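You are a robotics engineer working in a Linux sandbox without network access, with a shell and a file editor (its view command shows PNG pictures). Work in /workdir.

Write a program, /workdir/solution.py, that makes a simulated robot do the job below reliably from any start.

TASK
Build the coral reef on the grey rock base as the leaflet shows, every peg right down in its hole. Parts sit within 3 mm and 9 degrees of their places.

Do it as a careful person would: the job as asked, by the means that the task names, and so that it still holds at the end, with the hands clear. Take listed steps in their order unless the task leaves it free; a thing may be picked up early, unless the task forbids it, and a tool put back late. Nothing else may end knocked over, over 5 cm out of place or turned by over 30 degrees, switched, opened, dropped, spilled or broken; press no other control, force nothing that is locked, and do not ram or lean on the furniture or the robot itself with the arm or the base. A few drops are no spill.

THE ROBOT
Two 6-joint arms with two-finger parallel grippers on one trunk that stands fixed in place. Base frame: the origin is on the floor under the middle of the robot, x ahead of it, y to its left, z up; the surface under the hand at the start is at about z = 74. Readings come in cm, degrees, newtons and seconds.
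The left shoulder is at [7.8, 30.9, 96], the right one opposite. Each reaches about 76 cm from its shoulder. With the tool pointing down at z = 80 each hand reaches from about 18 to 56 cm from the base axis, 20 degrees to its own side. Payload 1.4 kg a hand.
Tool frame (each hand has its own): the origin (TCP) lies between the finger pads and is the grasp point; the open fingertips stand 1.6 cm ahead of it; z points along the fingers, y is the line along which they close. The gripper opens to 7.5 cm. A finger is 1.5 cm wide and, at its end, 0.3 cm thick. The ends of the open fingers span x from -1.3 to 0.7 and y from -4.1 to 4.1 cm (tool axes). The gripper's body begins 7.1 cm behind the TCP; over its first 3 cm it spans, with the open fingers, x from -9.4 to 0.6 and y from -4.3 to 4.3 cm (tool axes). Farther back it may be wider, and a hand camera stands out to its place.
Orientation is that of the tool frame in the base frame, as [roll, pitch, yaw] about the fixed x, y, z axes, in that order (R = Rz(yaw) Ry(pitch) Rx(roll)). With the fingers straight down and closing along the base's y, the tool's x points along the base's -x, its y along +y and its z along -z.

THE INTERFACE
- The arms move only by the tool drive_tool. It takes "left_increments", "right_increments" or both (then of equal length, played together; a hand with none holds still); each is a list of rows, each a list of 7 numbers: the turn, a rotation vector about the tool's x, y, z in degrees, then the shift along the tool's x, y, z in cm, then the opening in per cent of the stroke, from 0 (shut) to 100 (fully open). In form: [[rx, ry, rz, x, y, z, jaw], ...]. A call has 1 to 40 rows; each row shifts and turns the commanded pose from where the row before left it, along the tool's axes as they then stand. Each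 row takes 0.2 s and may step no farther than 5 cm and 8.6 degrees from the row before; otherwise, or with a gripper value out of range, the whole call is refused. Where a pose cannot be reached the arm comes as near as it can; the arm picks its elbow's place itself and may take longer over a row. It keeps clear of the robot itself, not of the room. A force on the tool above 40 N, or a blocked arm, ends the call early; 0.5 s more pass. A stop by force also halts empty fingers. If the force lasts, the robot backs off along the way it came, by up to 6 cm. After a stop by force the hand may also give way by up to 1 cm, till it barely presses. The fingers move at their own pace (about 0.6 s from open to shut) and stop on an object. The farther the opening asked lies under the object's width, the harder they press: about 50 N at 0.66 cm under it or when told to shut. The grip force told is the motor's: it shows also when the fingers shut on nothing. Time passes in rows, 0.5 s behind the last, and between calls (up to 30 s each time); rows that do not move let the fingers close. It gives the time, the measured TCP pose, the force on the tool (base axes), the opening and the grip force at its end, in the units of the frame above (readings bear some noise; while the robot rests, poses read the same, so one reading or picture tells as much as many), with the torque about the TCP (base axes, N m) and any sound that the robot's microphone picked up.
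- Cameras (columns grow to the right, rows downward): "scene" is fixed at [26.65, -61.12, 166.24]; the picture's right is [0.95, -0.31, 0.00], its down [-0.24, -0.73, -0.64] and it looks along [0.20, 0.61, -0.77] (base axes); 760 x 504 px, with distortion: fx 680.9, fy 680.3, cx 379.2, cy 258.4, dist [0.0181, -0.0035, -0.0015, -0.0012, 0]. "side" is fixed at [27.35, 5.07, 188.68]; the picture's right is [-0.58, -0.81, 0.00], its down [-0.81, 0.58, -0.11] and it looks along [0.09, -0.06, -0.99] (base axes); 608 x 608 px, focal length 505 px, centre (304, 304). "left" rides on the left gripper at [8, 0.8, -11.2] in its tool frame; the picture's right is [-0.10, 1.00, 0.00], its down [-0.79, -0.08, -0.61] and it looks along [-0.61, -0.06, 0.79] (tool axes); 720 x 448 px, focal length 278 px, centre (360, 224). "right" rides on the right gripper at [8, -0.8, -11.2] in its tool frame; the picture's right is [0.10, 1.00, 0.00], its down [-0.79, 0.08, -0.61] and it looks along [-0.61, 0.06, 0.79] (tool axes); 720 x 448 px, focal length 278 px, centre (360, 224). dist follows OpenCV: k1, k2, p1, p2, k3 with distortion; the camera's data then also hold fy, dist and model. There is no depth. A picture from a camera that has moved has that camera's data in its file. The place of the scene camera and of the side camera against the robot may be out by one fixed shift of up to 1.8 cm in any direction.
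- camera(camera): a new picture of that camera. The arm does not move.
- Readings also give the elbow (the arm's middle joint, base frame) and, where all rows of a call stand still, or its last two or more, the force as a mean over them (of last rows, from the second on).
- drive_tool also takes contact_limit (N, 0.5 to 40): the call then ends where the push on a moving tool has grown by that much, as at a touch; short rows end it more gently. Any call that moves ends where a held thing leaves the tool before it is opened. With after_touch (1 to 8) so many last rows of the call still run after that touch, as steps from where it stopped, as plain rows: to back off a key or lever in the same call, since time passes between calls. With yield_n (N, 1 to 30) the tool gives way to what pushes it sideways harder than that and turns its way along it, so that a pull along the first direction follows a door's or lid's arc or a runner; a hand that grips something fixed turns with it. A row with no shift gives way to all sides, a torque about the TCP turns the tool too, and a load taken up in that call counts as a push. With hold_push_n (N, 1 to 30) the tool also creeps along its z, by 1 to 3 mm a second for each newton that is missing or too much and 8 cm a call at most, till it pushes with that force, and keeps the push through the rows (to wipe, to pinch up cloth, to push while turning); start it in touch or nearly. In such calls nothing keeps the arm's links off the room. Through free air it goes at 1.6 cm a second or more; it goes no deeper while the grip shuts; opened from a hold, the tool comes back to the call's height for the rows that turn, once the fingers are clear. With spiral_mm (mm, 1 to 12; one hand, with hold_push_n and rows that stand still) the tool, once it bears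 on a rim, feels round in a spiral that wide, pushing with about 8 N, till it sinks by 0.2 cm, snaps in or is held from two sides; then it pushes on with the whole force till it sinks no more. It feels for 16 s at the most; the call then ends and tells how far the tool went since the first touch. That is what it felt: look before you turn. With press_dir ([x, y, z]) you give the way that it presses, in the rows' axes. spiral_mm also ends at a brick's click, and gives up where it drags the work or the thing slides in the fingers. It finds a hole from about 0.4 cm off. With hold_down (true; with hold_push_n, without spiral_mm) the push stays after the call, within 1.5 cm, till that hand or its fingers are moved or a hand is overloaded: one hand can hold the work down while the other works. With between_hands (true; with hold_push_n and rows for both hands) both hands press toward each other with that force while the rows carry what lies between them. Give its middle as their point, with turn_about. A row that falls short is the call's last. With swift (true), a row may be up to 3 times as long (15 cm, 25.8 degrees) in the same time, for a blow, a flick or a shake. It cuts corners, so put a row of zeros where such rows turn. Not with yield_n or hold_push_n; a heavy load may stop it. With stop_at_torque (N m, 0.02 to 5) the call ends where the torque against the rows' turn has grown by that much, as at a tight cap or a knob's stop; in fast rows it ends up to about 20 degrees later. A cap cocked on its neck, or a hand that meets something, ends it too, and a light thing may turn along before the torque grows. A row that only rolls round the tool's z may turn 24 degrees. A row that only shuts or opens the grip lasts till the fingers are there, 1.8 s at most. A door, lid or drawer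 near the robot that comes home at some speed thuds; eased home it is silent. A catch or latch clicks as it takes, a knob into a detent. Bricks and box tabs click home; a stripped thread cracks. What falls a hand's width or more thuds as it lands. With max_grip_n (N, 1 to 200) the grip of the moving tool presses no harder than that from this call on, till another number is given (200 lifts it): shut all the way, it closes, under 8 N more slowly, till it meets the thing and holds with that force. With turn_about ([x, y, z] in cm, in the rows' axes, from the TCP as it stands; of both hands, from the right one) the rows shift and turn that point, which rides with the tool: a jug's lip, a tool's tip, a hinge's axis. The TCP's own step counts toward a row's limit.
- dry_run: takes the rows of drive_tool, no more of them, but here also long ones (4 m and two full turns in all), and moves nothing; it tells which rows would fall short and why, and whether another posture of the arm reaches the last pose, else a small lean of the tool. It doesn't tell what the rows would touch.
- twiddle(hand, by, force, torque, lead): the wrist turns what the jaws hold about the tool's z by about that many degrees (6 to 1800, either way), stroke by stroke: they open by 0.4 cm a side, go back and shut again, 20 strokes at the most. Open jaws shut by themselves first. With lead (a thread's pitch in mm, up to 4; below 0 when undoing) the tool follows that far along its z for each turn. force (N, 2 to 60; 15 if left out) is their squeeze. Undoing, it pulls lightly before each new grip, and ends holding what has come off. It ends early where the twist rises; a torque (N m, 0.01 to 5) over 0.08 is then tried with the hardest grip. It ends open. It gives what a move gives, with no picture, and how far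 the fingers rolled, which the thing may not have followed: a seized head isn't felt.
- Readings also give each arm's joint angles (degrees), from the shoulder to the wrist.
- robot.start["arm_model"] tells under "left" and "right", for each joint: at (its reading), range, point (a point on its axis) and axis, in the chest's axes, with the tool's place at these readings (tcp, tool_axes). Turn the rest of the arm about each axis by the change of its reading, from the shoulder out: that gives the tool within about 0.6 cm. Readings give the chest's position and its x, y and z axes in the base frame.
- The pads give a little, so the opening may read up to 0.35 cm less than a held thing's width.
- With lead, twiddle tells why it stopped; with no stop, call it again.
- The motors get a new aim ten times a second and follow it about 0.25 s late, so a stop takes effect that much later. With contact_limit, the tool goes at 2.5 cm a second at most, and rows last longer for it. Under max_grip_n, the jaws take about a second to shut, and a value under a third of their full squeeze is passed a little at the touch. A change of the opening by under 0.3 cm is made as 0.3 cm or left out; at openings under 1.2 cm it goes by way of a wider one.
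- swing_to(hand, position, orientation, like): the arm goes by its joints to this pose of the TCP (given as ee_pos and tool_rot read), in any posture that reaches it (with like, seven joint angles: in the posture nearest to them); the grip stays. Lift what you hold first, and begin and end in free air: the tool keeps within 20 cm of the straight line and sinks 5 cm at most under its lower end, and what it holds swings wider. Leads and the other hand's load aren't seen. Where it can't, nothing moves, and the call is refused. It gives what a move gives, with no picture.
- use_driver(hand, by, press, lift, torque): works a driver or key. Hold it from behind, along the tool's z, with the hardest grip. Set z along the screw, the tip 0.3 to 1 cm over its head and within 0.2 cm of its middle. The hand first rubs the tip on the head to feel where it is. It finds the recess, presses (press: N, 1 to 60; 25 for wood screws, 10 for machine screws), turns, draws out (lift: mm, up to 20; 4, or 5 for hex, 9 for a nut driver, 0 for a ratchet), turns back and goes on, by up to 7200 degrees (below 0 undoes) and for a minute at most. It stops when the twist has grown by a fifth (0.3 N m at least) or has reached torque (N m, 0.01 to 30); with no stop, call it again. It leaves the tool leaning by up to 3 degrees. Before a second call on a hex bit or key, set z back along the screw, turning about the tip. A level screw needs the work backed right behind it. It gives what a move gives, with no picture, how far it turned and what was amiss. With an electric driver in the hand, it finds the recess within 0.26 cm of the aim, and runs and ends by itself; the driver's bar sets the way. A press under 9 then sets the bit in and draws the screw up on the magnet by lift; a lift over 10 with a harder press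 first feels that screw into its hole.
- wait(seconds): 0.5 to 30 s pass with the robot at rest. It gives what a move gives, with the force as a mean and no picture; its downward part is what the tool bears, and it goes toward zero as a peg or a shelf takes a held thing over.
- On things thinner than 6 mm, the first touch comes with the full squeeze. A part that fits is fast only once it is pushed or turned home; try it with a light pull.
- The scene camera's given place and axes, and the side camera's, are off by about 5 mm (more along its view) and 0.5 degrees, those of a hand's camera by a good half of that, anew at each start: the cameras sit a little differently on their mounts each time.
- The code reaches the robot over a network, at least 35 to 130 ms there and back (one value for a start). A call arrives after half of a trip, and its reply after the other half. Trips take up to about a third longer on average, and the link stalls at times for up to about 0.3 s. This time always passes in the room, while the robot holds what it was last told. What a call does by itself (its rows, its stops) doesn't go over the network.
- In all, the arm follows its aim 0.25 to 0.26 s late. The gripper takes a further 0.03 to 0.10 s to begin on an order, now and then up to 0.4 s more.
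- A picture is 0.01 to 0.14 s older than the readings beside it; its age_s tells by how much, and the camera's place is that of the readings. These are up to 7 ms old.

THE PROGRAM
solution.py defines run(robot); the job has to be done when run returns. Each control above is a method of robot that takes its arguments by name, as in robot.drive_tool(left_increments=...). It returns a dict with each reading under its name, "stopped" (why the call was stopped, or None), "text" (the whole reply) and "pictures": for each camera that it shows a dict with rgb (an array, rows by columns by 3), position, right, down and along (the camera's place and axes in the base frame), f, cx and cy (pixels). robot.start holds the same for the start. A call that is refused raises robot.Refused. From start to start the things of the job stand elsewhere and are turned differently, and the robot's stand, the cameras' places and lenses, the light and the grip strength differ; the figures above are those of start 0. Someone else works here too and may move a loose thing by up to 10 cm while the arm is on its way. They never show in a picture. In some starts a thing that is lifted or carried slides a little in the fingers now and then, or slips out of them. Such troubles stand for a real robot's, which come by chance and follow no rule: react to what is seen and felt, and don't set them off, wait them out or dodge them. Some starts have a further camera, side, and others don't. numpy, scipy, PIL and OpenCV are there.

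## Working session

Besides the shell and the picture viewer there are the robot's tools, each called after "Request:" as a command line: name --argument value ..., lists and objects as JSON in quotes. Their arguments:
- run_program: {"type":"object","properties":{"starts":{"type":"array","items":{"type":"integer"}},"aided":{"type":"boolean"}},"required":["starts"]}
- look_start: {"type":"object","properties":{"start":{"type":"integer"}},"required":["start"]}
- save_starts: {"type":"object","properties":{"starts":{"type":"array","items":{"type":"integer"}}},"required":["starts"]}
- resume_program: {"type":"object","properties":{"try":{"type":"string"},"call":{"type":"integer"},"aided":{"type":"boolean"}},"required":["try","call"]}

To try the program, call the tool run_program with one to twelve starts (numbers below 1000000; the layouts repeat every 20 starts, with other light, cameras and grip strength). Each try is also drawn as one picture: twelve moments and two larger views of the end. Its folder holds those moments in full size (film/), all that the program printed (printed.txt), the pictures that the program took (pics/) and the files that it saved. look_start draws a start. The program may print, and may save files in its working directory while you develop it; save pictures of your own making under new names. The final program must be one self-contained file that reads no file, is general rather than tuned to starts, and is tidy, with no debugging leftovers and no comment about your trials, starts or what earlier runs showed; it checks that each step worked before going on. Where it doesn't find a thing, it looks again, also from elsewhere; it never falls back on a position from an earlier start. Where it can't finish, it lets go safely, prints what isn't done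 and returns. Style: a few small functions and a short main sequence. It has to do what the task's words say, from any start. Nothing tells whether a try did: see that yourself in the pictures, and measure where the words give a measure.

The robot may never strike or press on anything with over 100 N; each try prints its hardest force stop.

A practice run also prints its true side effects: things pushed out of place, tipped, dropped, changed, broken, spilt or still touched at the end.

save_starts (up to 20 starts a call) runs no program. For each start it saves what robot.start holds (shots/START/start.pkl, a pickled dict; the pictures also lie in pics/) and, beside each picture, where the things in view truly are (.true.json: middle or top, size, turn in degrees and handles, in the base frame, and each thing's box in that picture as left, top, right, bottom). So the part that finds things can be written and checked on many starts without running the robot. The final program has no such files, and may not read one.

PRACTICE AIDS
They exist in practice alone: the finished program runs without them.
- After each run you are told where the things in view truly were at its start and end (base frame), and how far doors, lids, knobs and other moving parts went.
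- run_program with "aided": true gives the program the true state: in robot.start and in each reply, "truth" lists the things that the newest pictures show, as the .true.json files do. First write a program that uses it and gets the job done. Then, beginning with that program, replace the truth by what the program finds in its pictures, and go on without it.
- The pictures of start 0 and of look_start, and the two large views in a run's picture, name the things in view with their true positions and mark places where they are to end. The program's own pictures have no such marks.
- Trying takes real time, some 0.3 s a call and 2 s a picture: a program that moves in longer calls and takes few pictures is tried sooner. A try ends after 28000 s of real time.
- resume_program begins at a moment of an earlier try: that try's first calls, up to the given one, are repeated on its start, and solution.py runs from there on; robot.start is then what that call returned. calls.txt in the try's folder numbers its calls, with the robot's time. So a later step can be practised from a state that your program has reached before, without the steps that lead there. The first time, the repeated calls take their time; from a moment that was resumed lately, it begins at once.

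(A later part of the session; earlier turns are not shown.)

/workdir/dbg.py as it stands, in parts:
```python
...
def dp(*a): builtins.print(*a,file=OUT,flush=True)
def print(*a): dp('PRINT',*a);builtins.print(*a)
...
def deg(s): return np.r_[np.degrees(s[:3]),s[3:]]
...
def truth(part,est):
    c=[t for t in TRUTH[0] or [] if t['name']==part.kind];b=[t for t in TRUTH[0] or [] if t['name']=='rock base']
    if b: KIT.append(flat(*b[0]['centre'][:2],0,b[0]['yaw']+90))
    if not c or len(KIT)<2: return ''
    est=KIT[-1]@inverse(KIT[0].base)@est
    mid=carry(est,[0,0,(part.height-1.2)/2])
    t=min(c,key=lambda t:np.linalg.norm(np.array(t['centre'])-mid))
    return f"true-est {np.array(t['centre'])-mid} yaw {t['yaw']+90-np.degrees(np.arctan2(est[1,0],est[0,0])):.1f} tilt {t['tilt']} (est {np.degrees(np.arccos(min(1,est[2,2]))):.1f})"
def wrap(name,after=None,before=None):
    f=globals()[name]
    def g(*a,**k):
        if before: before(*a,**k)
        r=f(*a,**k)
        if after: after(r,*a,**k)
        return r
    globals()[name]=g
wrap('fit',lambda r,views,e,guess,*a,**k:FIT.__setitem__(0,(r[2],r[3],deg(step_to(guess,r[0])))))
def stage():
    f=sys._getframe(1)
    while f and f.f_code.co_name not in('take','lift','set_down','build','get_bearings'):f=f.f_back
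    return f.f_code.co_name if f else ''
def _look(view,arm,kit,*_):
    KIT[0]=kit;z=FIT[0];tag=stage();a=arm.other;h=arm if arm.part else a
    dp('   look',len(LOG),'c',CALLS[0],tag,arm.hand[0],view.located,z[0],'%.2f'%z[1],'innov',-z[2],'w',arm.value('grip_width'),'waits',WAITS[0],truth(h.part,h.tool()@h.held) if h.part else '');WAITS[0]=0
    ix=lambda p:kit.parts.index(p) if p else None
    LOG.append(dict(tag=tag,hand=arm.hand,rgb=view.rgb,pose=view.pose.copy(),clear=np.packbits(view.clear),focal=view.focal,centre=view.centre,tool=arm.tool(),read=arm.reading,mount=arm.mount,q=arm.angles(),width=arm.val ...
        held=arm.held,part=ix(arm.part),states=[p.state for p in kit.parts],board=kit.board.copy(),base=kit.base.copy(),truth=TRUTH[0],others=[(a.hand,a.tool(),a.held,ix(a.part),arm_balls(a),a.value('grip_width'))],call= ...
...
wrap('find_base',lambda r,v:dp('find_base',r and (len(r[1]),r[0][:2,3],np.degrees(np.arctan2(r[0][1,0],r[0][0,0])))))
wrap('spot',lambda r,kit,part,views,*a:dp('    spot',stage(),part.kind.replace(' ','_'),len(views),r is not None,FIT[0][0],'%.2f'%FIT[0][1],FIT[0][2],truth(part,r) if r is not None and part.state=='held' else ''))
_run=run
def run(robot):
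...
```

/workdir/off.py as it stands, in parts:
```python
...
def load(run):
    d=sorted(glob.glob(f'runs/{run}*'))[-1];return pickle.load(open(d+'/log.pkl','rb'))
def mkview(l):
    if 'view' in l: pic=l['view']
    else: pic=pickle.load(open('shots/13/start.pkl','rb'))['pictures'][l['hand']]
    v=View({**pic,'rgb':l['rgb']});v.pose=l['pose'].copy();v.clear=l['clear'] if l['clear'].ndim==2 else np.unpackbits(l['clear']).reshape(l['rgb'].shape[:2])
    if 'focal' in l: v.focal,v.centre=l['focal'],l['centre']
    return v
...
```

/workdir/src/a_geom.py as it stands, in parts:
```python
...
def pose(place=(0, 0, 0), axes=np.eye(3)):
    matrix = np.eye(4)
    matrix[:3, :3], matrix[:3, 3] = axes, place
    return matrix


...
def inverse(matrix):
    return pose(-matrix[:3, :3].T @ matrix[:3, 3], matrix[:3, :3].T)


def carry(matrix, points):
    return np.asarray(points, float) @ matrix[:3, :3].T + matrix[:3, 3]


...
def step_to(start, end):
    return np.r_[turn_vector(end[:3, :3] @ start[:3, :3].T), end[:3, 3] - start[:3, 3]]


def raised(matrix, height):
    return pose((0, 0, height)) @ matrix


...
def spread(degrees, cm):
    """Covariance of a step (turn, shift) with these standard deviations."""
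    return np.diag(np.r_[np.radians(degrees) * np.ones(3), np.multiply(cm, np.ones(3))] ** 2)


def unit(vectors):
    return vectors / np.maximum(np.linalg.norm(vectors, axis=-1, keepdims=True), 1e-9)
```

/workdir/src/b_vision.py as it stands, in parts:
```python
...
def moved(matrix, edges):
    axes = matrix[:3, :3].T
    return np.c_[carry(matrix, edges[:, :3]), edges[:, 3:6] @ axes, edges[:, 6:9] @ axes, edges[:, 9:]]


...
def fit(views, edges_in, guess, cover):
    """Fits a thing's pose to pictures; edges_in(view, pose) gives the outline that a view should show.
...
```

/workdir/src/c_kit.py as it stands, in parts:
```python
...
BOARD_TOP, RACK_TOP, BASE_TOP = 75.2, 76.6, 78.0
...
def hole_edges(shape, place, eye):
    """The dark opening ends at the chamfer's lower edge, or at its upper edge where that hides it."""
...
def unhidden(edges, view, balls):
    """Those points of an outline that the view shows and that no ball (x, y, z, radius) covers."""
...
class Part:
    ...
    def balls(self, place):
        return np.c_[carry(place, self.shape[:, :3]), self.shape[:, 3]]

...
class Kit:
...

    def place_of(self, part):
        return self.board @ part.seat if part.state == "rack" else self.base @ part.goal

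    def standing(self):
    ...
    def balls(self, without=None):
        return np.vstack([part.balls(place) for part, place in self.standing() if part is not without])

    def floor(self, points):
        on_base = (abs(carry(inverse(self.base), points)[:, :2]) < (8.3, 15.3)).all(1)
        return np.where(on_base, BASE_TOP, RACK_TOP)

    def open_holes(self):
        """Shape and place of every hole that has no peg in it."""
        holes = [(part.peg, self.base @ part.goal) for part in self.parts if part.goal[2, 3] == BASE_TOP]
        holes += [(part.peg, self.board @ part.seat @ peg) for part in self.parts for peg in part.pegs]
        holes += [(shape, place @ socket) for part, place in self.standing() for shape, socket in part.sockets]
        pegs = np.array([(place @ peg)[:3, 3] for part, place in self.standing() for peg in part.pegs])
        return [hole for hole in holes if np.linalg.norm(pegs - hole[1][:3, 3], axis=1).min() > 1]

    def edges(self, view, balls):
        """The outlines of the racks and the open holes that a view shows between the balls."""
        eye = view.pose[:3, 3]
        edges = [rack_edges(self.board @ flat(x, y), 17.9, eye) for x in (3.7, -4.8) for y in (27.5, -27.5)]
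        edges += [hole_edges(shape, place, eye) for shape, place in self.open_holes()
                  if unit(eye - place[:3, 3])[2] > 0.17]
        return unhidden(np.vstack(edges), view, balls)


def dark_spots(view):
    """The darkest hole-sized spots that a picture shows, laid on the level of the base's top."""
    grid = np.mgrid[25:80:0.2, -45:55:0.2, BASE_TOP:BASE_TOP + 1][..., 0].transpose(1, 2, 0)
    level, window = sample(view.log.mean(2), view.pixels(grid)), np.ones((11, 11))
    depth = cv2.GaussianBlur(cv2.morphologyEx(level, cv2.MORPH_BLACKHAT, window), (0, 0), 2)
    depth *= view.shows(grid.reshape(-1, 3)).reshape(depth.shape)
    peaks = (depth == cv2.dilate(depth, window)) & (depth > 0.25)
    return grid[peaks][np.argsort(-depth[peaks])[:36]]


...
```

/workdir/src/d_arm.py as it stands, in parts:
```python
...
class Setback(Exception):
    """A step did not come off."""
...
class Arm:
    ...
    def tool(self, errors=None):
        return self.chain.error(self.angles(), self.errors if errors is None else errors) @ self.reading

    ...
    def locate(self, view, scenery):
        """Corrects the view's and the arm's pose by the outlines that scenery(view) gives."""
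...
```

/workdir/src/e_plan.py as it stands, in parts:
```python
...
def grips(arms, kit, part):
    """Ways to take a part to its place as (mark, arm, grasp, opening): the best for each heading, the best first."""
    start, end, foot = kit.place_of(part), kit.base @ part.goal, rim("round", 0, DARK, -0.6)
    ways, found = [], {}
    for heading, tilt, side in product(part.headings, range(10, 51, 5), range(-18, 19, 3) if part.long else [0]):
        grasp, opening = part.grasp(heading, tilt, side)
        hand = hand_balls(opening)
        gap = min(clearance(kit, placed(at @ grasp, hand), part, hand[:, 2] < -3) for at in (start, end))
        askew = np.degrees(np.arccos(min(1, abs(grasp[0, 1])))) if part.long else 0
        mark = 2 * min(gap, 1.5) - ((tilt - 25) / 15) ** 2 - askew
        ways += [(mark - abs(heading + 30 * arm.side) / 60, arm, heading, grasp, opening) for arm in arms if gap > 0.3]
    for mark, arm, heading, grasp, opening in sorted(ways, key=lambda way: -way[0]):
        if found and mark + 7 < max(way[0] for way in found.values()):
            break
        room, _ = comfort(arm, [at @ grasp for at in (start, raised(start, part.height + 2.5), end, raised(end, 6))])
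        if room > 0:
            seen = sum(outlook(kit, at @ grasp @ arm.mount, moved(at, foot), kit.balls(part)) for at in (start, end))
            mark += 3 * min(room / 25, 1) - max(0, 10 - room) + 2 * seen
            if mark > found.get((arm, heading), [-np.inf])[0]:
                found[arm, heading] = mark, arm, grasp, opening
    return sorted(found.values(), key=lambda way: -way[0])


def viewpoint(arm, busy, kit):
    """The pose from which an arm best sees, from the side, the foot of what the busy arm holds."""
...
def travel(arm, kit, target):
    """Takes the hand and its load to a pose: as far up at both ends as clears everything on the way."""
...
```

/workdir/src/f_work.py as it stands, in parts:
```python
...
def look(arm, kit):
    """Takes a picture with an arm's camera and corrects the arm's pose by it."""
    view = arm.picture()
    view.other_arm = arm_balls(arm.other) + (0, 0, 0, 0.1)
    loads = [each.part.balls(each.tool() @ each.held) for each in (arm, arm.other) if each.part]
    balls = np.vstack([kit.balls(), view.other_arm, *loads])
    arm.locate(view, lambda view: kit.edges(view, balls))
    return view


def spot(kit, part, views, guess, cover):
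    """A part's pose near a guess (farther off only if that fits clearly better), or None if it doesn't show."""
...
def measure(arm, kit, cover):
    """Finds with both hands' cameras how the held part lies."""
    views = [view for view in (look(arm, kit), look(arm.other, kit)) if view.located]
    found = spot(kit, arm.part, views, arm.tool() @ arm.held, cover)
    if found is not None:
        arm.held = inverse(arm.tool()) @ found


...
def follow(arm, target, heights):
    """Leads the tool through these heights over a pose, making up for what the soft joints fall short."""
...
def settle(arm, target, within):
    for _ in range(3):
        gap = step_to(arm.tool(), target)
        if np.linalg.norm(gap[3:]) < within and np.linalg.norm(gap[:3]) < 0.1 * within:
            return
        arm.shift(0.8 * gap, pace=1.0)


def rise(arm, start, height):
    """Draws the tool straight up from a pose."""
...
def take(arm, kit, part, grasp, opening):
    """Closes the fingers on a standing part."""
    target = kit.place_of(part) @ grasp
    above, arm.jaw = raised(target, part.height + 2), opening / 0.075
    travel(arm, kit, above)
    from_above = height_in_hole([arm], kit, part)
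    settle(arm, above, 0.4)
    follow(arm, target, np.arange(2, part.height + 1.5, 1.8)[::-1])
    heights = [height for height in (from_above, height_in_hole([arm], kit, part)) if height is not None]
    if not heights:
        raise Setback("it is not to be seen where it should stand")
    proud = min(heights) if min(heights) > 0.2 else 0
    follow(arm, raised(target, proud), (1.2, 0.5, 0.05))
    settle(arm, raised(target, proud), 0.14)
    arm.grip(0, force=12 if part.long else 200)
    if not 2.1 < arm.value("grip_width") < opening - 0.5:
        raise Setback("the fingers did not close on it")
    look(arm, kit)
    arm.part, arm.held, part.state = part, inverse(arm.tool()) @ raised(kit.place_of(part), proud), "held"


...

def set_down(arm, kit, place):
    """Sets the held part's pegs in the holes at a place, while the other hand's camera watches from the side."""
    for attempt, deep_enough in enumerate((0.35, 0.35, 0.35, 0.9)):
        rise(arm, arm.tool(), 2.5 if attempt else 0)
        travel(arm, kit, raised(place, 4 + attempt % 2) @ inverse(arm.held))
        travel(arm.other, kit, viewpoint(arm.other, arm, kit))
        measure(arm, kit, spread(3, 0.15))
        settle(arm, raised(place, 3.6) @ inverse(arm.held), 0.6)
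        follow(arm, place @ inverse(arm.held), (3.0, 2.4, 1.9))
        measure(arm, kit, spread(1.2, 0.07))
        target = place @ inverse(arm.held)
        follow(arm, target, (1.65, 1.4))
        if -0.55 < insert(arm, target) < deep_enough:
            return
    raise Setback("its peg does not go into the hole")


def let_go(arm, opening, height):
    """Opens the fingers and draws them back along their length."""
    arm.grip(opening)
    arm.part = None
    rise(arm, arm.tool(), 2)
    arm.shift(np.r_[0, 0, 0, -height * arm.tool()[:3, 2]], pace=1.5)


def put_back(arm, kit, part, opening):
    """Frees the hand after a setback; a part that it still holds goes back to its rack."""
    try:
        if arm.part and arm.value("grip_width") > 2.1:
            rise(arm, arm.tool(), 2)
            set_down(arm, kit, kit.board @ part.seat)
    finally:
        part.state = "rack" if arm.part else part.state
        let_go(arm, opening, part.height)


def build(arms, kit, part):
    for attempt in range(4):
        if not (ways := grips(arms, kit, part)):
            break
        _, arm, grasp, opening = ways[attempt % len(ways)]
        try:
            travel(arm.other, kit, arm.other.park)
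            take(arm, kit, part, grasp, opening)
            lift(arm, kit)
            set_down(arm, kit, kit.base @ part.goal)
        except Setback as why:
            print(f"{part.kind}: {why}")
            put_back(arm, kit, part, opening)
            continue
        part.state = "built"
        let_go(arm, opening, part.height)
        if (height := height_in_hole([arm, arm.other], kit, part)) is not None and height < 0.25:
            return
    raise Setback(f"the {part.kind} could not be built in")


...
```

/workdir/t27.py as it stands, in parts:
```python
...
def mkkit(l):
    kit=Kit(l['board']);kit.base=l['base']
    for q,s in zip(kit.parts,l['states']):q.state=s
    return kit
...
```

Request:
run_program --starts '[58,52,41,44,25,26,27,29]'

```text
start 58: the program ran to its end; ended at 992 s after 803 calls; force stops 0; side effects: none; picture: runs/013_start58/film.png
truly, at the start (base frame, cm): rock base middle [50.8, 13.0, 76.6], turned -90.0 degrees; cup coral middle [54.5, 40.5, 77.6], turned -60.0 degrees; tube sponge middle [54.5, 47.5, 79.0], turned -105.0 degrees; tube sponge middle [54.5, -21.5, 79.0], turned -90.0 degrees; staghorn coral middle [46.0, 40.5, 79.1], turned -65.0 degrees; staghorn coral middle [54.5, -14.5, 79.1], turned -75.0 degrees; sea fan middle [46.0, -14.5, 79.1], turned -80.0 degrees; brain coral middle [46.0, 33.5, 77.9], turned -90.0 degrees; sea urchin middle [46.0, 47.5, 77.7], turned -110.0 degrees; sea anemone middle [46.0, -7.5, 77.8], turned -115.0 degrees; plate coral middle [46.0, -21.5, 78.0], turned -70.0 degrees; rock pillar middle [54.5, 33.5, 78.1], turned -75.0 degrees; rock pillar middle [54.5, -7.5, 78.1], turned -120.0 degrees; rock ledge middle [65.0, 13.0, 77.1], turned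 -90.0 degrees; reef ware board middle [57.5, 13.0, 75.3], turned -90.0 degrees
truly, at the end (base frame, cm): rock base middle [50.8, 13.0, 76.6], turned -90.0 degrees; cup coral middle [54.1, 13.0, 79.0], turned -90.0 degrees; tube sponge middle [53.2, 24.8, 80.4], turned -90.0 degrees; tube sponge middle [53.3, 1.2, 80.4], turned -93.0 degrees; staghorn coral middle [54.1, 19.0, 86.9], turned -89.0 degrees; staghorn coral middle [54.1, 7.0, 86.9], turned -91.0 degrees; sea fan middle [54.1, 13.0, 86.9], turned -90.0 degrees; brain coral middle [47.1, 22.3, 79.3], turned -91.0 degrees; sea urchin middle [46.3, 16.1, 79.1], turned -88.0 degrees; sea anemone middle [46.3, 9.9, 79.2], turned -89.0 degrees; plate coral middle [47.1, 3.7, 79.4], turned -89.0 degrees; rock pillar middle [54.1, 18.5, 79.5], turned -90.0 degrees; rock pillar middle [54.1, 7.5, 79.5], turned -90.0 degrees; rock ledge middle [54.1, 13.0, 82.7], turned -90.0 degrees; reef ware board middle [57.5, 13.0, 75.3], turned -90.0 degrees
The reef is built.

start 52: the program ran to its end; ended at 955 s after 801 calls; force stops 0; side effects: none; picture: runs/013_start52/film.png
truly, at the start (base frame, cm): rock base middle [50.8, 13.0, 76.6], turned -90.0 degrees; cup coral middle [54.5, 40.5, 77.6], turned -60.0 degrees; tube sponge middle [54.5, 47.5, 79.0], turned -105.0 degrees; tube sponge middle [54.5, -21.5, 79.0], turned -90.0 degrees; staghorn coral middle [46.0, 40.5, 79.1], turned -65.0 degrees; staghorn coral middle [54.5, -14.5, 79.1], turned -75.0 degrees; sea fan middle [46.0, -14.5, 79.1], turned -80.0 degrees; brain coral middle [46.0, 33.5, 77.9], turned -90.0 degrees; sea urchin middle [46.0, 47.5, 77.7], turned -110.0 degrees; sea anemone middle [46.0, -7.5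, 77.8], turned -115.0 degrees; plate coral middle [46.0, -21.5, 78.0], turned -70.0 degrees; rock pillar middle [54.5, 33.5, 78.1], turned -75.0 degrees; rock pillar middle [54.5, -7.5, 78.1], turned -120.0 degrees; rock ledge middle [65.0, 13.0, 77.1], turned -90.0 degrees
truly, at the end (base frame, cm): rock base middle [50.8, 13.1, 76.6], turned -90.0 degrees; cup coral middle [54.0, 13.0, 79.0], turned -88.0 degrees; tube sponge middle [53.3, 24.8, 80.4], turned -90.0 degrees; tube sponge middle [53.3, 1.2, 80.4], turned -91.0 degrees; staghorn coral middle [54.1, 19.1, 86.9], turned -89.0 degrees; staghorn coral middle [54.1, 7.1, 86.9], turned -91.0 degrees; sea fan middle [54.1, 13.1, 86.9], turned -89.0 degrees; brain coral middle [47.0, 22.3, 79.3], turned -90.0 degrees; sea urchin middle [46.3, 16.1, 79.1], turned -90.0 degrees; sea anemone middle [46.4, 9.9, 79.2], turned -89.0 degrees; plate coral middle [47.0, 3.7, 79.4], turned -90.0 degrees; rock pillar middle [54.1, 18.5, 79.5], turned -90.0 degrees; rock pillar middle [54.1, 7.5, 79.5], turned -90.0 degrees; rock ledge middle [54.1, 13.1, 82.7], turned -90.0 degrees; reef ware board middle [57.5, 13.0, 75.3], turned -90.0 degrees
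The reef is built.

start 41: the program ran to its end; ended at 933 s after 799 calls; force stops 0; side effects: none; picture: runs/013_start41/film.png
truly, at the start (base frame, cm): rock base middle [50.0, 13.8, 76.6], turned -89.0 degrees; cup coral middle [53.3, 41.3, 77.6], turned -59.0 degrees; tube sponge middle [53.2, 48.3, 79.0], turned -104.0 degrees; tube sponge middle [54.2, -20.7, 79.0], turned -89.0 degrees; staghorn coral middle [44.8, 41.1, 79.1], turned -64.0 degrees; staghorn coral middle [54.1, -13.7, 79.1], turned -74.0 degrees; sea fan middle [45.6, -13.9, 79.1], turned -79.0 degrees; brain coral middle [44.9, 34.1, 77.9], turned -89.0 degrees; sea urchin middle [44.7, 48.1, 77.7], turned -109.0 degrees; sea anemone middle [45.5, -6.9, 77.8], turned -114.0 degrees; plate coral middle [45.8, -20.9, 78.0], turned -69.0 degrees; rock pillar middle [53.4, 34.3, 78.1], turned -74.0 degrees; rock pillar middle [54.0, -6.7, 78.1], turned -119.0 degrees; rock ledge middle [64.2, 13.9, 77.1], turned -89.0 degrees
truly, at the end (base frame, cm): rock base middle [50.1, 13.8, 76.6], turned -89.0 degrees; cup coral middle [53.2, 13.7, 79.0], turned -89.0 degrees; tube sponge middle [52.4, 25.5, 80.4], turned -89.0 degrees; tube sponge middle [52.7, 2.0, 80.4], turned -90.0 degrees; staghorn coral middle [53.2, 19.7, 86.9], turned -89.0 degrees; staghorn coral middle [53.4, 7.7, 86.9], turned -88.0 degrees; sea fan middle [53.3, 13.7, 86.9], turned -89.0 degrees; brain coral middle [46.2, 22.9, 79.3], turned -90.0 degrees; sea urchin middle [45.5, 16.7, 79.1], turned -89.0 degrees; sea anemone middle [45.7, 10.6, 79.2], turned -89.0 degrees; plate coral middle [46.4, 4.3, 79.4], turned -89.0 degrees; rock pillar middle [53.2, 19.2, 79.5], turned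 -89.0 degrees; rock pillar middle [53.4, 8.2, 79.5], turned -89.0 degrees; rock ledge middle [53.3, 13.7, 82.7], turned -89.0 degrees; reef ware board middle [56.7, 13.8, 75.3], turned -89.0 degrees
The reef is built.

start 44: the program ran to its end; ended at 932 s after 804 calls; force stops 0; side effects: none; picture: runs/013_start44/film.png
truly, at the start (base frame, cm): rock base middle [50.3, 12.3, 76.6], turned -89.0 degrees; cup coral middle [53.8, 39.8, 77.6], turned -59.0 degrees; tube sponge middle [53.7, 46.8, 79.0], turned -104.0 degrees; tube sponge middle [54.3, -22.2, 79.0], turned -89.0 degrees; staghorn coral middle [45.3, 39.7, 79.1], turned -64.0 degrees; staghorn coral middle [54.3, -15.2, 79.1], turned -74.0 degrees; sea fan middle [45.8, -15.3, 79.1], turned -79.0 degrees; brain coral middle [45.3, 32.7, 77.9], turned -89.0 degrees; sea urchin middle [45.2, 46.7, 77.7], turned -109.0 degrees; sea anemone middle [45.7, -8.3, 77.8], turned -114.0 degrees; plate coral middle [45.9, -22.3, 78.0], turned -69.0 degrees; rock pillar middle [53.8, 32.8, 78.1], turned -74.0 degrees; rock pillar middle [54.2, -8.2, 78.1], turned -119.0 degrees; rock ledge middle [64.5, 12.4, 77.1], turned -89.0 degrees
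truly, at the end (base frame, cm): rock base middle [50.3, 12.3, 76.6], turned -89.0 degrees; cup coral middle [53.5, 12.3, 79.0], turned -89.0 degrees; tube sponge middle [52.6, 24.0, 80.4], turned -90.0 degrees; tube sponge middle [52.9, 0.5, 80.4], turned -91.0 degrees; staghorn coral middle [53.6, 18.3, 86.9], turned -89.0 degrees; staghorn coral middle [53.7, 6.3, 86.9], turned -90.0 degrees; sea fan middle [53.6, 12.3, 86.9], turned -91.0 degrees; brain coral middle [46.5, 21.6, 79.3], turned -89.0 degrees; sea urchin middle [45.8, 15.3, 79.1], turned -90.0 degrees; sea anemone middle [45.9, 9.1, 79.2], turned -88.0 degrees; plate coral middle [46.6, 2.9, 79.4], turned -91.0 degrees; rock pillar middle [53.5, 17.8, 79.5], turned -89.0 degrees; rock pillar middle [53.6, 6.8, 79.5], turned -90.0 degrees; rock ledge middle [53.6, 12.3, 82.7], turned -90.0 degrees; reef ware board middle [57.0, 12.3, 75.3], turned -89.0 degrees
The reef is built.

start 25: the program ran to its end; ended at 919 s after 785 calls; force stops 0; side effects: none; picture: runs/013_start25/film.png
truly, at the start (base frame, cm): rock base middle [49.4, 14.1, 76.6], turned -89.0 degrees; cup coral middle [52.6, 41.6, 77.6], turned -59.0 degrees; tube sponge middle [52.5, 48.6, 79.0], turned -104.0 degrees; tube sponge middle [53.7, -20.4, 79.0], turned -89.0 degrees; staghorn coral middle [44.1, 41.4, 79.1], turned -64.0 degrees; staghorn coral middle [53.6, -13.4, 79.1], turned -74.0 degrees; sea fan middle [45.1, -13.5, 79.1], turned -79.0 degrees; brain coral middle [44.3, 34.4, 77.9], turned -89.0 degrees; sea urchin middle [44.0, 48.4, 77.7], turned -109.0 degrees; sea anemone middle [45.0, -6.5, 77.8], turned -114.0 degrees; plate coral middle [45.3, -20.6, 78.0], turned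 -69.0 degrees; rock pillar middle [52.8, 34.6, 78.1], turned -74.0 degrees; rock pillar middle [53.5, -6.4, 78.1], turned -119.0 degrees; rock ledge middle [63.6, 14.3, 77.1], turned -89.0 degrees
truly, at the end (base frame, cm): rock base middle [49.5, 14.1, 76.6], turned -89.0 degrees; cup coral middle [52.7, 14.1, 79.0], turned -89.0 degrees; tube sponge middle [51.7, 25.8, 80.4], turned -89.0 degrees; tube sponge middle [52.1, 2.3, 80.4], turned -91.0 degrees; staghorn coral middle [52.6, 20.2, 86.9], turned -89.0 degrees; staghorn coral middle [52.9, 8.2, 86.9], turned -91.0 degrees; sea fan middle [52.7, 14.1, 86.9], turned -88.0 degrees; brain coral middle [45.5, 23.3, 79.3], turned -89.0 degrees; sea urchin middle [44.9, 17.1, 79.1], turned -88.0 degrees; sea anemone middle [45.0, 10.9, 79.2], turned -88.0 degrees; plate coral middle [45.9, 4.7, 79.4], turned -89.0 degrees; rock pillar middle [52.6, 19.6, 79.5], turned -89.0 degrees; rock pillar middle [52.8, 8.6, 79.5], turned -89.0 degrees; rock ledge middle [52.7, 14.1, 82.7], turned -89.0 degrees; reef ware board middle [56.1, 14.2, 75.3], turned -89.0 degrees
The reef is built.

start 26: the program ran to its end; ended at 943 s after 804 calls; force stops 0; side effects: none; picture: runs/013_start26/film.png
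truly, at the start (base frame, cm): rock base middle [49.5, 12.9, 76.6], turned -90.0 degrees; cup coral middle [53.4, 40.3, 77.6], turned -60.0 degrees; tube sponge middle [53.4, 47.3, 79.0], turned -105.0 degrees; tube sponge middle [52.9, -21.7, 79.0], turned -90.0 degrees; staghorn coral middle [44.9, 40.3, 79.1], turned -65.0 degrees; staghorn coral middle [53.0, -14.7, 79.1], turned -75.0 degrees; sea fan middle [44.5, -14.7, 79.1], turned -80.0 degrees; brain coral middle [44.8, 33.3, 77.9], turned -90.0 degrees; sea urchin middle [44.9, 47.3, 77.7], turned -110.0 degrees; sea anemone middle [44.5, -7.7, 77.8], turned -115.0 degrees; plate coral middle [44.5, -21.7, 78.0], turned -70.0 degrees; rock pillar middle [53.3, 33.3, 78.1], turned -75.0 degrees; rock pillar middle [53.0, -7.7, 78.1], turned -120.0 degrees; rock ledge middle [63.7, 12.7, 77.1], turned -90.0 degrees
truly, at the end (base frame, cm): rock base middle [49.5, 12.9, 76.6], turned -90.0 degrees; cup coral middle [52.8, 12.8, 79.0], turned -90.0 degrees; tube sponge middle [52.0, 24.5, 80.4], turned -91.0 degrees; tube sponge middle [51.9, 1.0, 80.4], turned -91.0 degrees; staghorn coral middle [52.8, 18.7, 86.9], turned -90.0 degrees; staghorn coral middle [52.8, 6.8, 86.9], turned -91.0 degrees; sea fan middle [52.8, 12.8, 86.9], turned -91.0 degrees; brain coral middle [45.8, 22.2, 79.3], turned -91.0 degrees; sea urchin middle [45.1, 16.0, 79.1], turned -89.0 degrees; sea anemone middle [45.0, 9.7, 79.2], turned -89.0 degrees; plate coral middle [45.7, 3.6, 79.4], turned -90.0 degrees; rock pillar middle [52.8, 18.2, 79.5], turned -90.0 degrees; rock pillar middle [52.7, 7.3, 79.5], turned -90.0 degrees; rock ledge middle [52.8, 12.8, 82.7], turned -90.0 degrees; reef ware board middle [56.2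, 12.8, 75.3], turned -90.0 degrees
The reef is built.

start 27: the program ran to its end; ended at 1141 s after 922 calls; force stops 0; side effects: none; picture: runs/013_start27/film.png
truly, at the start (base frame, cm): rock base middle [49.1, 12.1, 76.6], turned -91.0 degrees; cup coral middle [53.2, 39.4, 77.6], turned -61.0 degrees; tube sponge middle [53.4, 46.4, 79.0], turned -106.0 degrees; tube sponge middle [52.3, -22.6, 79.0], turned -91.0 degrees; staghorn coral middle [44.7, 39.6, 79.1], turned -66.0 degrees; staghorn coral middle [52.4, -15.6, 79.1], turned -76.0 degrees; sea fan middle [43.9, -15.4, 79.1], turned -81.0 degrees; brain coral middle [44.6, 32.6, 77.9], turned -91.0 degrees; sea urchin middle [44.9, 46.6, 77.7], turned -111.0 degrees; sea anemone middle [44.0, -8.4, 77.8], turned -116.0 degrees; plate coral middle [43.8, -22.4, 78.0], turned -71.0 degrees; rock pillar middle [53.1, 32.4, 78.1], turned -76.0 degrees; rock pillar middle [52.5, -8.6, 78.1], turned -121.0 degrees; rock ledge middle [63.3, 11.8, 77.1], turned -91.0 degrees
truly, at the end (base frame, cm): rock base middle [49.3, 12.2, 76.6], turned -91.0 degrees; cup coral middle [52.5, 12.1, 79.0], turned -90.0 degrees; tube sponge middle [51.9, 23.9, 80.4], turned -90.0 degrees; tube sponge middle [51.6, 0.3, 80.4], turned -94.0 degrees; staghorn coral middle [52.6, 18.1, 86.9], turned -90.0 degrees; staghorn coral middle [52.5, 6.1, 86.9], turned -91.0 degrees; sea fan middle [52.5, 12.1, 86.9], turned -90.0 degrees; brain coral middle [45.6, 21.5, 79.3], turned -92.0 degrees; sea urchin middle [44.8, 15.2, 79.1], turned -92.0 degrees; sea anemone middle [44.8, 9.1, 79.2], turned -90.0 degrees; plate coral middle [45.4, 2.8, 79.4], turned -91.0 degrees; rock pillar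 middle [52.5, 17.6, 79.5], turned -90.0 degrees; rock pillar middle [52.4, 6.6, 79.5], turned -91.0 degrees; rock ledge middle [52.5, 12.1, 82.7], turned -91.0 degrees; reef ware board middle [55.8, 11.9, 75.3], turned -91.0 degrees
The reef is built.

start 29: the program ran to its end; ended at 941 s after 795 calls; force stops 0; side effects: none; picture: runs/013_start29/film.png
truly, at the start (base frame, cm): rock base middle [49.7, 12.0, 76.6], turned -91.0 degrees; cup coral middle [53.9, 39.4, 77.6], turned -61.0 degrees; tube sponge middle [54.1, 46.4, 79.0], turned -106.0 degrees; tube sponge middle [52.7, -22.6, 79.0], turned -91.0 degrees; staghorn coral middle [45.4, 39.6, 79.1], turned -66.0 degrees; staghorn coral middle [52.8, -15.6, 79.1], turned -76.0 degrees; sea fan middle [44.3, -15.4, 79.1], turned -81.0 degrees; brain coral middle [45.3, 32.6, 77.9], turned -91.0 degrees; sea urchin middle [45.6, 46.6, 77.7], turned -111.0 degrees; sea anemone middle [44.5, -8.4, 77.8], turned -116.0 degrees; plate coral middle [44.2, -22.4, 78.0], turned -71.0 degrees; rock pillar middle [53.8, 32.4, 78.1], turned -76.0 degrees; rock pillar middle [53.0, -8.6, 78.1], turned -121.0 degrees; rock ledge middle [63.9, 11.7, 77.1], turned -91.0 degrees
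truly, at the end (base frame, cm): rock base middle [49.7, 12.0, 76.6], turned -91.0 degrees; cup coral middle [52.9, 11.9, 79.0], turned -91.0 degrees; tube sponge middle [52.4, 23.7, 80.4], turned -91.0 degrees; tube sponge middle [51.9, 0.1, 80.4], turned -93.0 degrees; staghorn coral middle [53.1, 17.9, 86.9], turned -90.0 degrees; staghorn coral middle [52.9, 5.8, 86.9], turned -91.0 degrees; sea fan middle [53.0, 11.9, 86.9], turned -90.0 degrees; brain coral middle [46.2, 21.4, 79.3], turned -91.0 degrees; sea urchin middle [45.3, 15.2, 79.1], turned -89.0 degrees; sea anemone middle [45.2, 9.0, 79.2], turned -92.0 degrees; plate coral middle [45.8, 2.8, 79.4], turned -91.0 degrees; rock pillar middle [53.1, 17.4, 79.5], turned -91.0 degrees; rock pillar middle [52.8, 6.4, 79.5], turned -91.0 degrees; rock ledge middle [53.0, 11.9, 82.7], turned -91.0 degrees; reef ware board middle [56.4, 11.8, 75.3], turned -91.0 degrees
The reef is built.
```

```bash
cd /workdir && cp -r src src_v9; cat > sumry.sh <<'E'
for d in runs/$1_*; do echo "${d#runs/*_start}: $(grep -h "  down \|^[a-z].* call " $d/out.txt | awk '{if($1=="down")printf "%s ",$2; else printf "| "}')"; done
grep -H "TEXT\|STOP\|spot.*False\|Traceback" runs/$1_*/out.txt | cut -c10-220 | head -20;grep -H "look.*False" runs/$1_*/out.txt | cut -c10-70
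E
sh sumry.sh 013
```

```text
25: | 0.05 | 0.06 | 0.06 | 0.03 | 0.05 | 0.00 | 0.05 | 0.01 | 0.05 | -0.03 | 0.02 | 0.00 | 0.03 
26: | 0.03 | -0.03 | -0.01 | 0.03 | -0.03 | 0.00 | -0.03 | 0.06 | -0.00 | -0.00 | 0.06 | -0.01 | -0.00 
27: | 0.10 | -0.04 | -0.08 | -0.03 | 0.04 | 0.12 | 0.03 | 0.01 | -0.05 | -0.06 | 0.03 | 0.10 | 0.05 | -0.01 | 0.08 
29: | 0.06 | -0.05 | 0.06 | 0.00 | 0.09 | -0.01 | -0.05 | 0.03 | 0.10 | -0.03 | -0.03 | -0.01 | 0.04 
41: | 0.01 | -0.06 | -0.16 | 0.04 | -0.08 | 0.03 | -0.03 | 0.00 | -0.12 | 0.00 | -0.02 | -0.11 | -0.05 
44: | 0.03 | -0.04 | -0.08 | -0.04 | -0.02 | -0.02 | -0.05 | 0.02 | -0.01 | -0.07 | 0.04 | -0.03 | -0.01 
52: | -0.03 | -0.10 | -0.10 | 0.12 | -0.06 | -0.05 | -0.06 | -0.01 | -0.07 | -0.02 | 0.01 | -0.04 | -0.05 
58: | 0.02 | -0.05 | 0.03 | -0.02 | 0.05 | -0.07 | -0.03 | 0.00 | -0.03 | -0.03 | 0.02 | 0.01 | 0.08 
start29/out.txt:   look 49 c 328 take l False 9 0.75 innov [ 
```

```bash
cd /workdir && grep "^[a-z].* call \|spot build\|  down" runs/013_start27/out.txt | cut -c1-120 | sed -n 16,40p; for d in runs/013_*; do echo $d $(grep "spot build" $d/out.txt | sed 's/.*\[//; s/\].*//' | awk '{printf "%s ", $6}'); done
```

```text
tube sponge call 314 right [30. 25.  0.] t 382.1
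   down 0.12 365 F [0.3, 1.0, 2.2] w 3.1 off [0.2  0.13 0.02 0.04 0.08 0.15]
    spot build tube_sponge 1 True 27 0.84 [ 0.26  0.22  0.1   0.04 -0.    0.27] 
tube sponge call 374 right [30. 25.  0.] t 456.7
   down 0.03 426 F [-2.7, -1.8, 2.4] w 3.08 off [ 0.11 -0.55  0.05  0.09  0.05  0.07]
    spot build tube_sponge 1 True 29 0.91 [ 0.07  0.03 -0.04  0.06  0.04  0.19] 
rock ledge call 435 left [-90.  40. -15.] t 506.5
   down 0.01 491 F [0.3, 0.3, -0.2] w 4.39 off [-0.   -0.47 -0.04  0.11  0.01  0.04]
    spot build rock_ledge 1 True 43 0.77 [-0.14  0.31  0.09 -0.   -0.05 -0.04] 
sea fan call 499 left [-75.  35.   0.] t 611.5
   down -0.05 552 F [-1.5, 0.4, 2.0] w 2.44 off [-0.53 -0.08  0.31  0.07 -0.09 -0.  ]
    spot build sea_fan 1 True 29 0.91 [-0.73 -0.19  0.09  0.03 -0.12  0.07] 
staghorn coral call 561 left [-75.  35.   0.] t 686.4
   down -0.06 615 F [-1.2, 0.7, 2.2] w 2.44 off [-0.27 -0.58 -0.    0.02 -0.01 -0.02]
    spot build staghorn_coral 1 True 29 0.91 [ 0.15 -0.39  0.17  0.03  0.06  0.07] 
staghorn coral call 624 right [75. 45.  0.] t 738.0
   down 0.03 676 F [-0.7, -1.3, 0.5] w 2.44 off [ 0.92 -0.54  0.09  0.19  0.12  0.05]
    spot build staghorn_coral 1 True 32 1.00 [ 0.6  -0.13 -0.1   0.16  0.02  0.07] 
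sea urchin call 686 left [ 0. 25.  0.] t 816.9
   down 0.10 736 F [-0.8, 0.7, 3.4] w 3.75 off [ 0.21  0.06 -0.17  0.01 -0.02  0.12]
    spot build sea_urchin 1 True 26 0.81 [ 0.36 -0.02 -0.02  0.02 -0.02  0.11] 
brain coral call 745 left [-30.  25.   0.] t 913.5
   down 0.05 794 F [-1.7, -0.1, 3.6] w 3.8 off [ 0.03  0.2  -0.21  0.03 -0.05  0.07]
    spot build brain_coral 1 True 25 0.78 [-0.52  0.53  0.11  0.02  0.09  0.13] 
sea anemone call 803 right [30. 30.  0.] t 961.4
runs/013_start25 1.06 -0.16 -0.03 0.07 0.15 -0.09 -0.02 -0.04 0.08 0.03 0.05 0.13 0.15
runs/013_start26 0.18 -0.05 0.01 0.12 0.19 -0.05 0.02 0.08 0.09 0.11 0.09 0.11 0.08
runs/013_start27 0.11 -0.09 -0.01 0.1 0.25 0.27 0.19 -0.04 0.07 0.07 0.07 0.11 0.13 0.16 0.25
runs/013_start29 0.15 -0.1 -0.06 0.12 0.15 -0.08 0. 0.08 0.07 0.12 0.06 0.15 0.18
runs/013_start41 0.1 -0.14 -0.08 0.18 0.12 -0.1 -0.02 -0. 0. 0.07 0.11 0.16 0.1
runs/013_start44 0.12 -0.09 -0.02 0.11 0.19 -0.03 -0.02 0.03 0.04 0.14 0.07 0.15 0.06
runs/013_start52 0.1 -0.01 0.01 0.13 0.15 0.03 -0.02 0.09 0.12 0.13 0.1 0.1 0.11
runs/013_start58 1.07 -0.12 -0.01 0.07 0.12 -0.04 -0.02 0.08 0.06 0.04 0.14 0.11 0.11
```

```bash
cd /workdir && cat > t33.py <<'E'
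__name__='x';exec(open('t27.py').read())
def base_edges(kit,view,balls):
    eye=view.pose[:3,3]
    e=[hole_edges(s,p,eye) for s,p in kit.open_holes() if p[2,3]>=BASE_TOP-.01 and abs(carry(inverse(kit.base),p[:3,3])[0])<8 and unit(eye-p[:3,3])[2]>.17]
    return unhidden(np.vstack([np.zeros((0,12)),*e]),view,balls)
for run in sys.argv[1:]:
    L=load(run);print(run)
    for i,l in enumerate(L[:-1]):
        if l['tag']=='set_down' and l['part'] is not None and L[i-1]['tag']=='lift':
            row=str(l['part']).ljust(3)
            for x in(l,L[i+1]):
                kit=mkkit(x);v=mkview(x);p=kit.parts[l['part']];balls=np.vstack([kit.balls(),x['others'][0][4],p.balls(l['tool']@l['held'])])
                here=raised(kit.base,BASE_TOP);e=moved(inverse(here),base_edges(kit,v,balls))
                f,_,h,s=fit([v],lambda _,at:moved(at,e),here,np.diag(np.r_[np.radians([.001,.001,.3]),.1,.1,.001]**2))
                row+=f' {deg(step_to(here,f))[2:5]} {h:3d} {s:.2f}'
            print(row)
E
python t33.py 013_start27 013_start44
```

```text
013_start27
0   [-0.14  0.    0.  ]  96 0.74 [ 0.12 -0.02  0.  ] 115 0.88
1   [0.1  0.01 0.  ] 120 0.79 [0.03 0.01 0.01]  92 0.86
2   [ 0.15 -0.01  0.  ] 103 0.83 [ 0.26  0.03 -0.  ] 105 0.88
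3   [0.25 0.03 0.02] 118 0.84 [0.2 0.  0. ]  66 0.94
4   [0.39 0.06 0.04]  98 0.82 [ 0.11  0.   -0.  ]  79 0.90
4   [0.42 0.06 0.05]  82 0.76 [0.13 0.01 0.01]  74 0.84
4   [0.29 0.03 0.02]  98 0.84 [0.13 0.   0.01]  70 0.85
5   [0.08 0.01 0.01]  39 0.58 [0.31 0.05 0.05]  88 0.81
6   [-0.03  0.    0.  ]  57 0.69 [0.23 0.04 0.02]  98 0.74
7   [ 0.2  -0.02  0.01]  53 0.72 [0.18 0.06 0.02]  81 0.72
8   [-0.08  0.02  0.01]  60 0.81 [0.16 0.03 0.02]  47 0.69
9   [0.17 0.02 0.01]  43 0.57 [ 0.06  0.   -0.  ]  58 0.91
10  [0.27 0.06 0.02]  53 0.91 [-0.01  0.    0.02]  16 0.89
11  [ 0.03  0.01 -0.04]  24 0.63 [ 0.   -0.    0.01]  24 0.83
12  [0.01 0.06 0.15]  16 0.80 [0. 0. 0.]   0 0.00
013_start44
0   [-0.06  0.    0.01] 111 0.87 [ 0.04 -0.01  0.  ] 131 0.96
1   [-0.07 -0.01  0.  ] 129 0.90 [-0.01 -0.    0.  ] 145 0.88
2   [ 0.01 -0.   -0.  ] 114 0.92 [-0.06 -0.01  0.  ] 103 0.88
3   [-0.06 -0.01 -0.  ] 121 0.87 [0.   0.   0.01] 128 0.91
4   [ 0.01 -0.    0.  ] 103 0.85 [-0.03  0.    0.  ]  81 0.94
5   [-0.05 -0.   -0.  ]  36 0.63 [-0.05 -0.    0.  ]  96 0.92
6   [-0.09  0.    0.01]  66 0.84 [-0.08 -0.   -0.  ] 115 0.91
7   [-0.19  0.    0.01]  62 0.84 [-0.01  0.    0.  ]  99 0.88
8   [-0.06  0.01 -0.  ]  65 0.88 [-0.01  0.01 -0.02]  24 0.92
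9   [ 0.01  0.   -0.  ]  58 0.76 [0.42 0.03 0.02]  62 0.82
10  [-0.02 -0.01 -0.  ]  46 0.79 [ 0.01 -0.    0.  ]  53 0.91
11  [0.01 0.   0.01]  33 0.87 [-0.02  0.01  0.01]  36 0.95
12  [-0.01 -0.    0.01]  17 0.85 [-0.  0. -0.]  14 0.82
```

```bash
cd /workdir && ls runs/01[123]_*/pics/ | grep -c "^000_side.png"; ls -d runs/01[123]_* | wc -l; ls runs/013_start25/pics | head -5; python - <<'E'
def sub(path, old, new):
    s=open(path).read(); assert s.count(old)==1,(path,old,s.count(old)); open(path,'w').write(s.replace(old,new))
f='src/c_kit.py'
sub(f,'''    def place_of(self, part):
        return self.board @ part.seat if part.state == "rack" else self.base @ part.goal
''','''    def place_of(self, part, state=None):
        return self.board @ part.seat if (state or part.state) == "rack" else self.base @ part.goal
''')
sub(f,'''        return unhidden(np.vstack(edges), view, balls)

''','''        return unhidden(np.vstack(edges), view, balls)

    def follow_base(self, view, balls):
        """Keeps up with the base, which is loose and may slide when a peg is pushed in."""
        top, edges = raised(self.base, BASE_TOP), self.edges(view, balls)
        edges = moved(inverse(top), edges[self.floor(edges[:, :3]) == BASE_TOP])
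        sliding = spread((0.001, 0.001, 0.2), (0.07, 0.07, 0.001))
        found, _, hits, share = fit([view], lambda _, at: moved(at, edges), top, sliding)
        if hits > 25 and share > 0.6:
            self.base = raised(found, -BASE_TOP)

''')
f='src/f_work.py'
sub(f,'''    arm.locate(view, lambda view: kit.edges(view, balls))
''','''    arm.locate(view, lambda view: kit.edges(view, balls))
    if view.located:
        kit.follow_base(view, balls)
''')
s=open(f).read();i=s.index('def set_down(');j=s.index('def let_go(')
open(f,'w').write(s[:i]+'''def set_down(arm, kit, state):
    """Sets the held part's pegs in their holes, while the other hand's camera watches from the side."""
    def target():
        return kit.place_of(arm.part, state) @ inverse(arm.held)

    for attempt, deep_enough in enumerate((0.35, 0.35, 0.35, 0.9)):
        rise(arm, arm.tool(), 2.5 if attempt else 0)
        travel(arm, kit, raised(target(), 4 + attempt % 2))
        travel(arm.other, kit, viewpoint(arm.other, arm, kit))
        measure(arm, kit, spread(3, 0.15))
        settle(arm, raised(target(), 3.6), 0.6)
        follow(arm, target(), (3.0, 2.4, 1.9))
        measure(arm, kit, spread(1.2, 0.07))
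        follow(arm, target(), (1.65, 1.4))
        if -0.55 < insert(arm, target()) < deep_enough:
            arm.part.state = state
            return
    raise Setback(f"the {arm.part.kind} does not go into its hole")


'''+s[j:])
sub(f,'set_down(arm, kit, kit.board @ part.seat)','set_down(arm, kit, "rack")')
sub(f,'set_down(arm, kit, kit.base @ part.goal)','set_down(arm, kit, "built")')
sub(f,'''        part.state = "built"
''','')
sub(f,'is not None and height < 0.25','is not None and height < 0.35')
sub(f,'if min(heights) > 0.2 else 0','if min(heights) > 0.3 else 0')
sub(f,'''print(f"{part.kind}: {why}")''','''print(f"Setback with the {part.kind}: {why}.")''')
sub(f,'''raise Setback(f"the {arm.part.kind} does not go into its hole")''','''raise Setback("a peg does not go into its hole")''')
sub('src/e_plan.py','kit.place_of(part), kit.base @ part.goal, rim','kit.place_of(part), kit.place_of(part, "built"), rim')
f='dbg.py'
sub(f,"wrap('fit',lambda r,views,e,guess,*a,**k:FIT.__setitem__(0,(r[2],r[3],deg(step_to(guess,r[0])))))","FITS=[]\nwrap('fit',lambda r,views,e,guess,*a,**k:FITS.append((r[2],r[3],deg(step_to(guess,r[0])),r[0])))")
sub(f,"z=FIT[0];","z=FITS[-1-view.located];")
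sub(f,"'waits',WAITS[0],","'base',deg(step_to(kit.board,kit.base))[2:5],")
s=open(f).read();i=s.index("wrap('spot'");j=s.index('_run=run')
open(f,'w').write(s[:i]+'''def _spot(r,kit,part,views,*a):
    far=r is not None and r is FITS[-1][3] and r is not FITS[-2][3];z=FITS[-1 if far else -2]
    dp('    spot',stage(),part.kind.replace(' ','_'),len(views),r is not None,z[0],'%.2f'%z[1],z[2],'FAR' if far else '',truth(part,r) if r is not None and part.state=='held' else '')
wrap('spot',_spot)
'''+s[j:])
E
cat > exp8.py <<'E'
# no side camera; the first four insertions of some parts are aimed beside the hole
_ins=insert;N={}
def insert(arm,t):
    k=KIT[0].parts.index(arm.part);N[k]=N.get(k,0)+1
    if k in BAD and N[k]<=4:
        t=pose((0,.75,0))@t;follow(arm,t,(1.5,1.45,1.4))
    return _ins(arm,t)
_r2=run
def run(robot):
    global BAD
    BAD=[(0,5,8),(2,6,11),(3,7,12),()][int(robot.start['left_ee_pos'][0]*100)%4];dp('BAD',BAD)
    robot.start['pictures'].pop('side',None)
    _r2(robot)
E
sh mk.sh exp8.py
```

```text
28
28
000_left.json
000_left.png
000_right.json
000_right.png
000_scene.json
```

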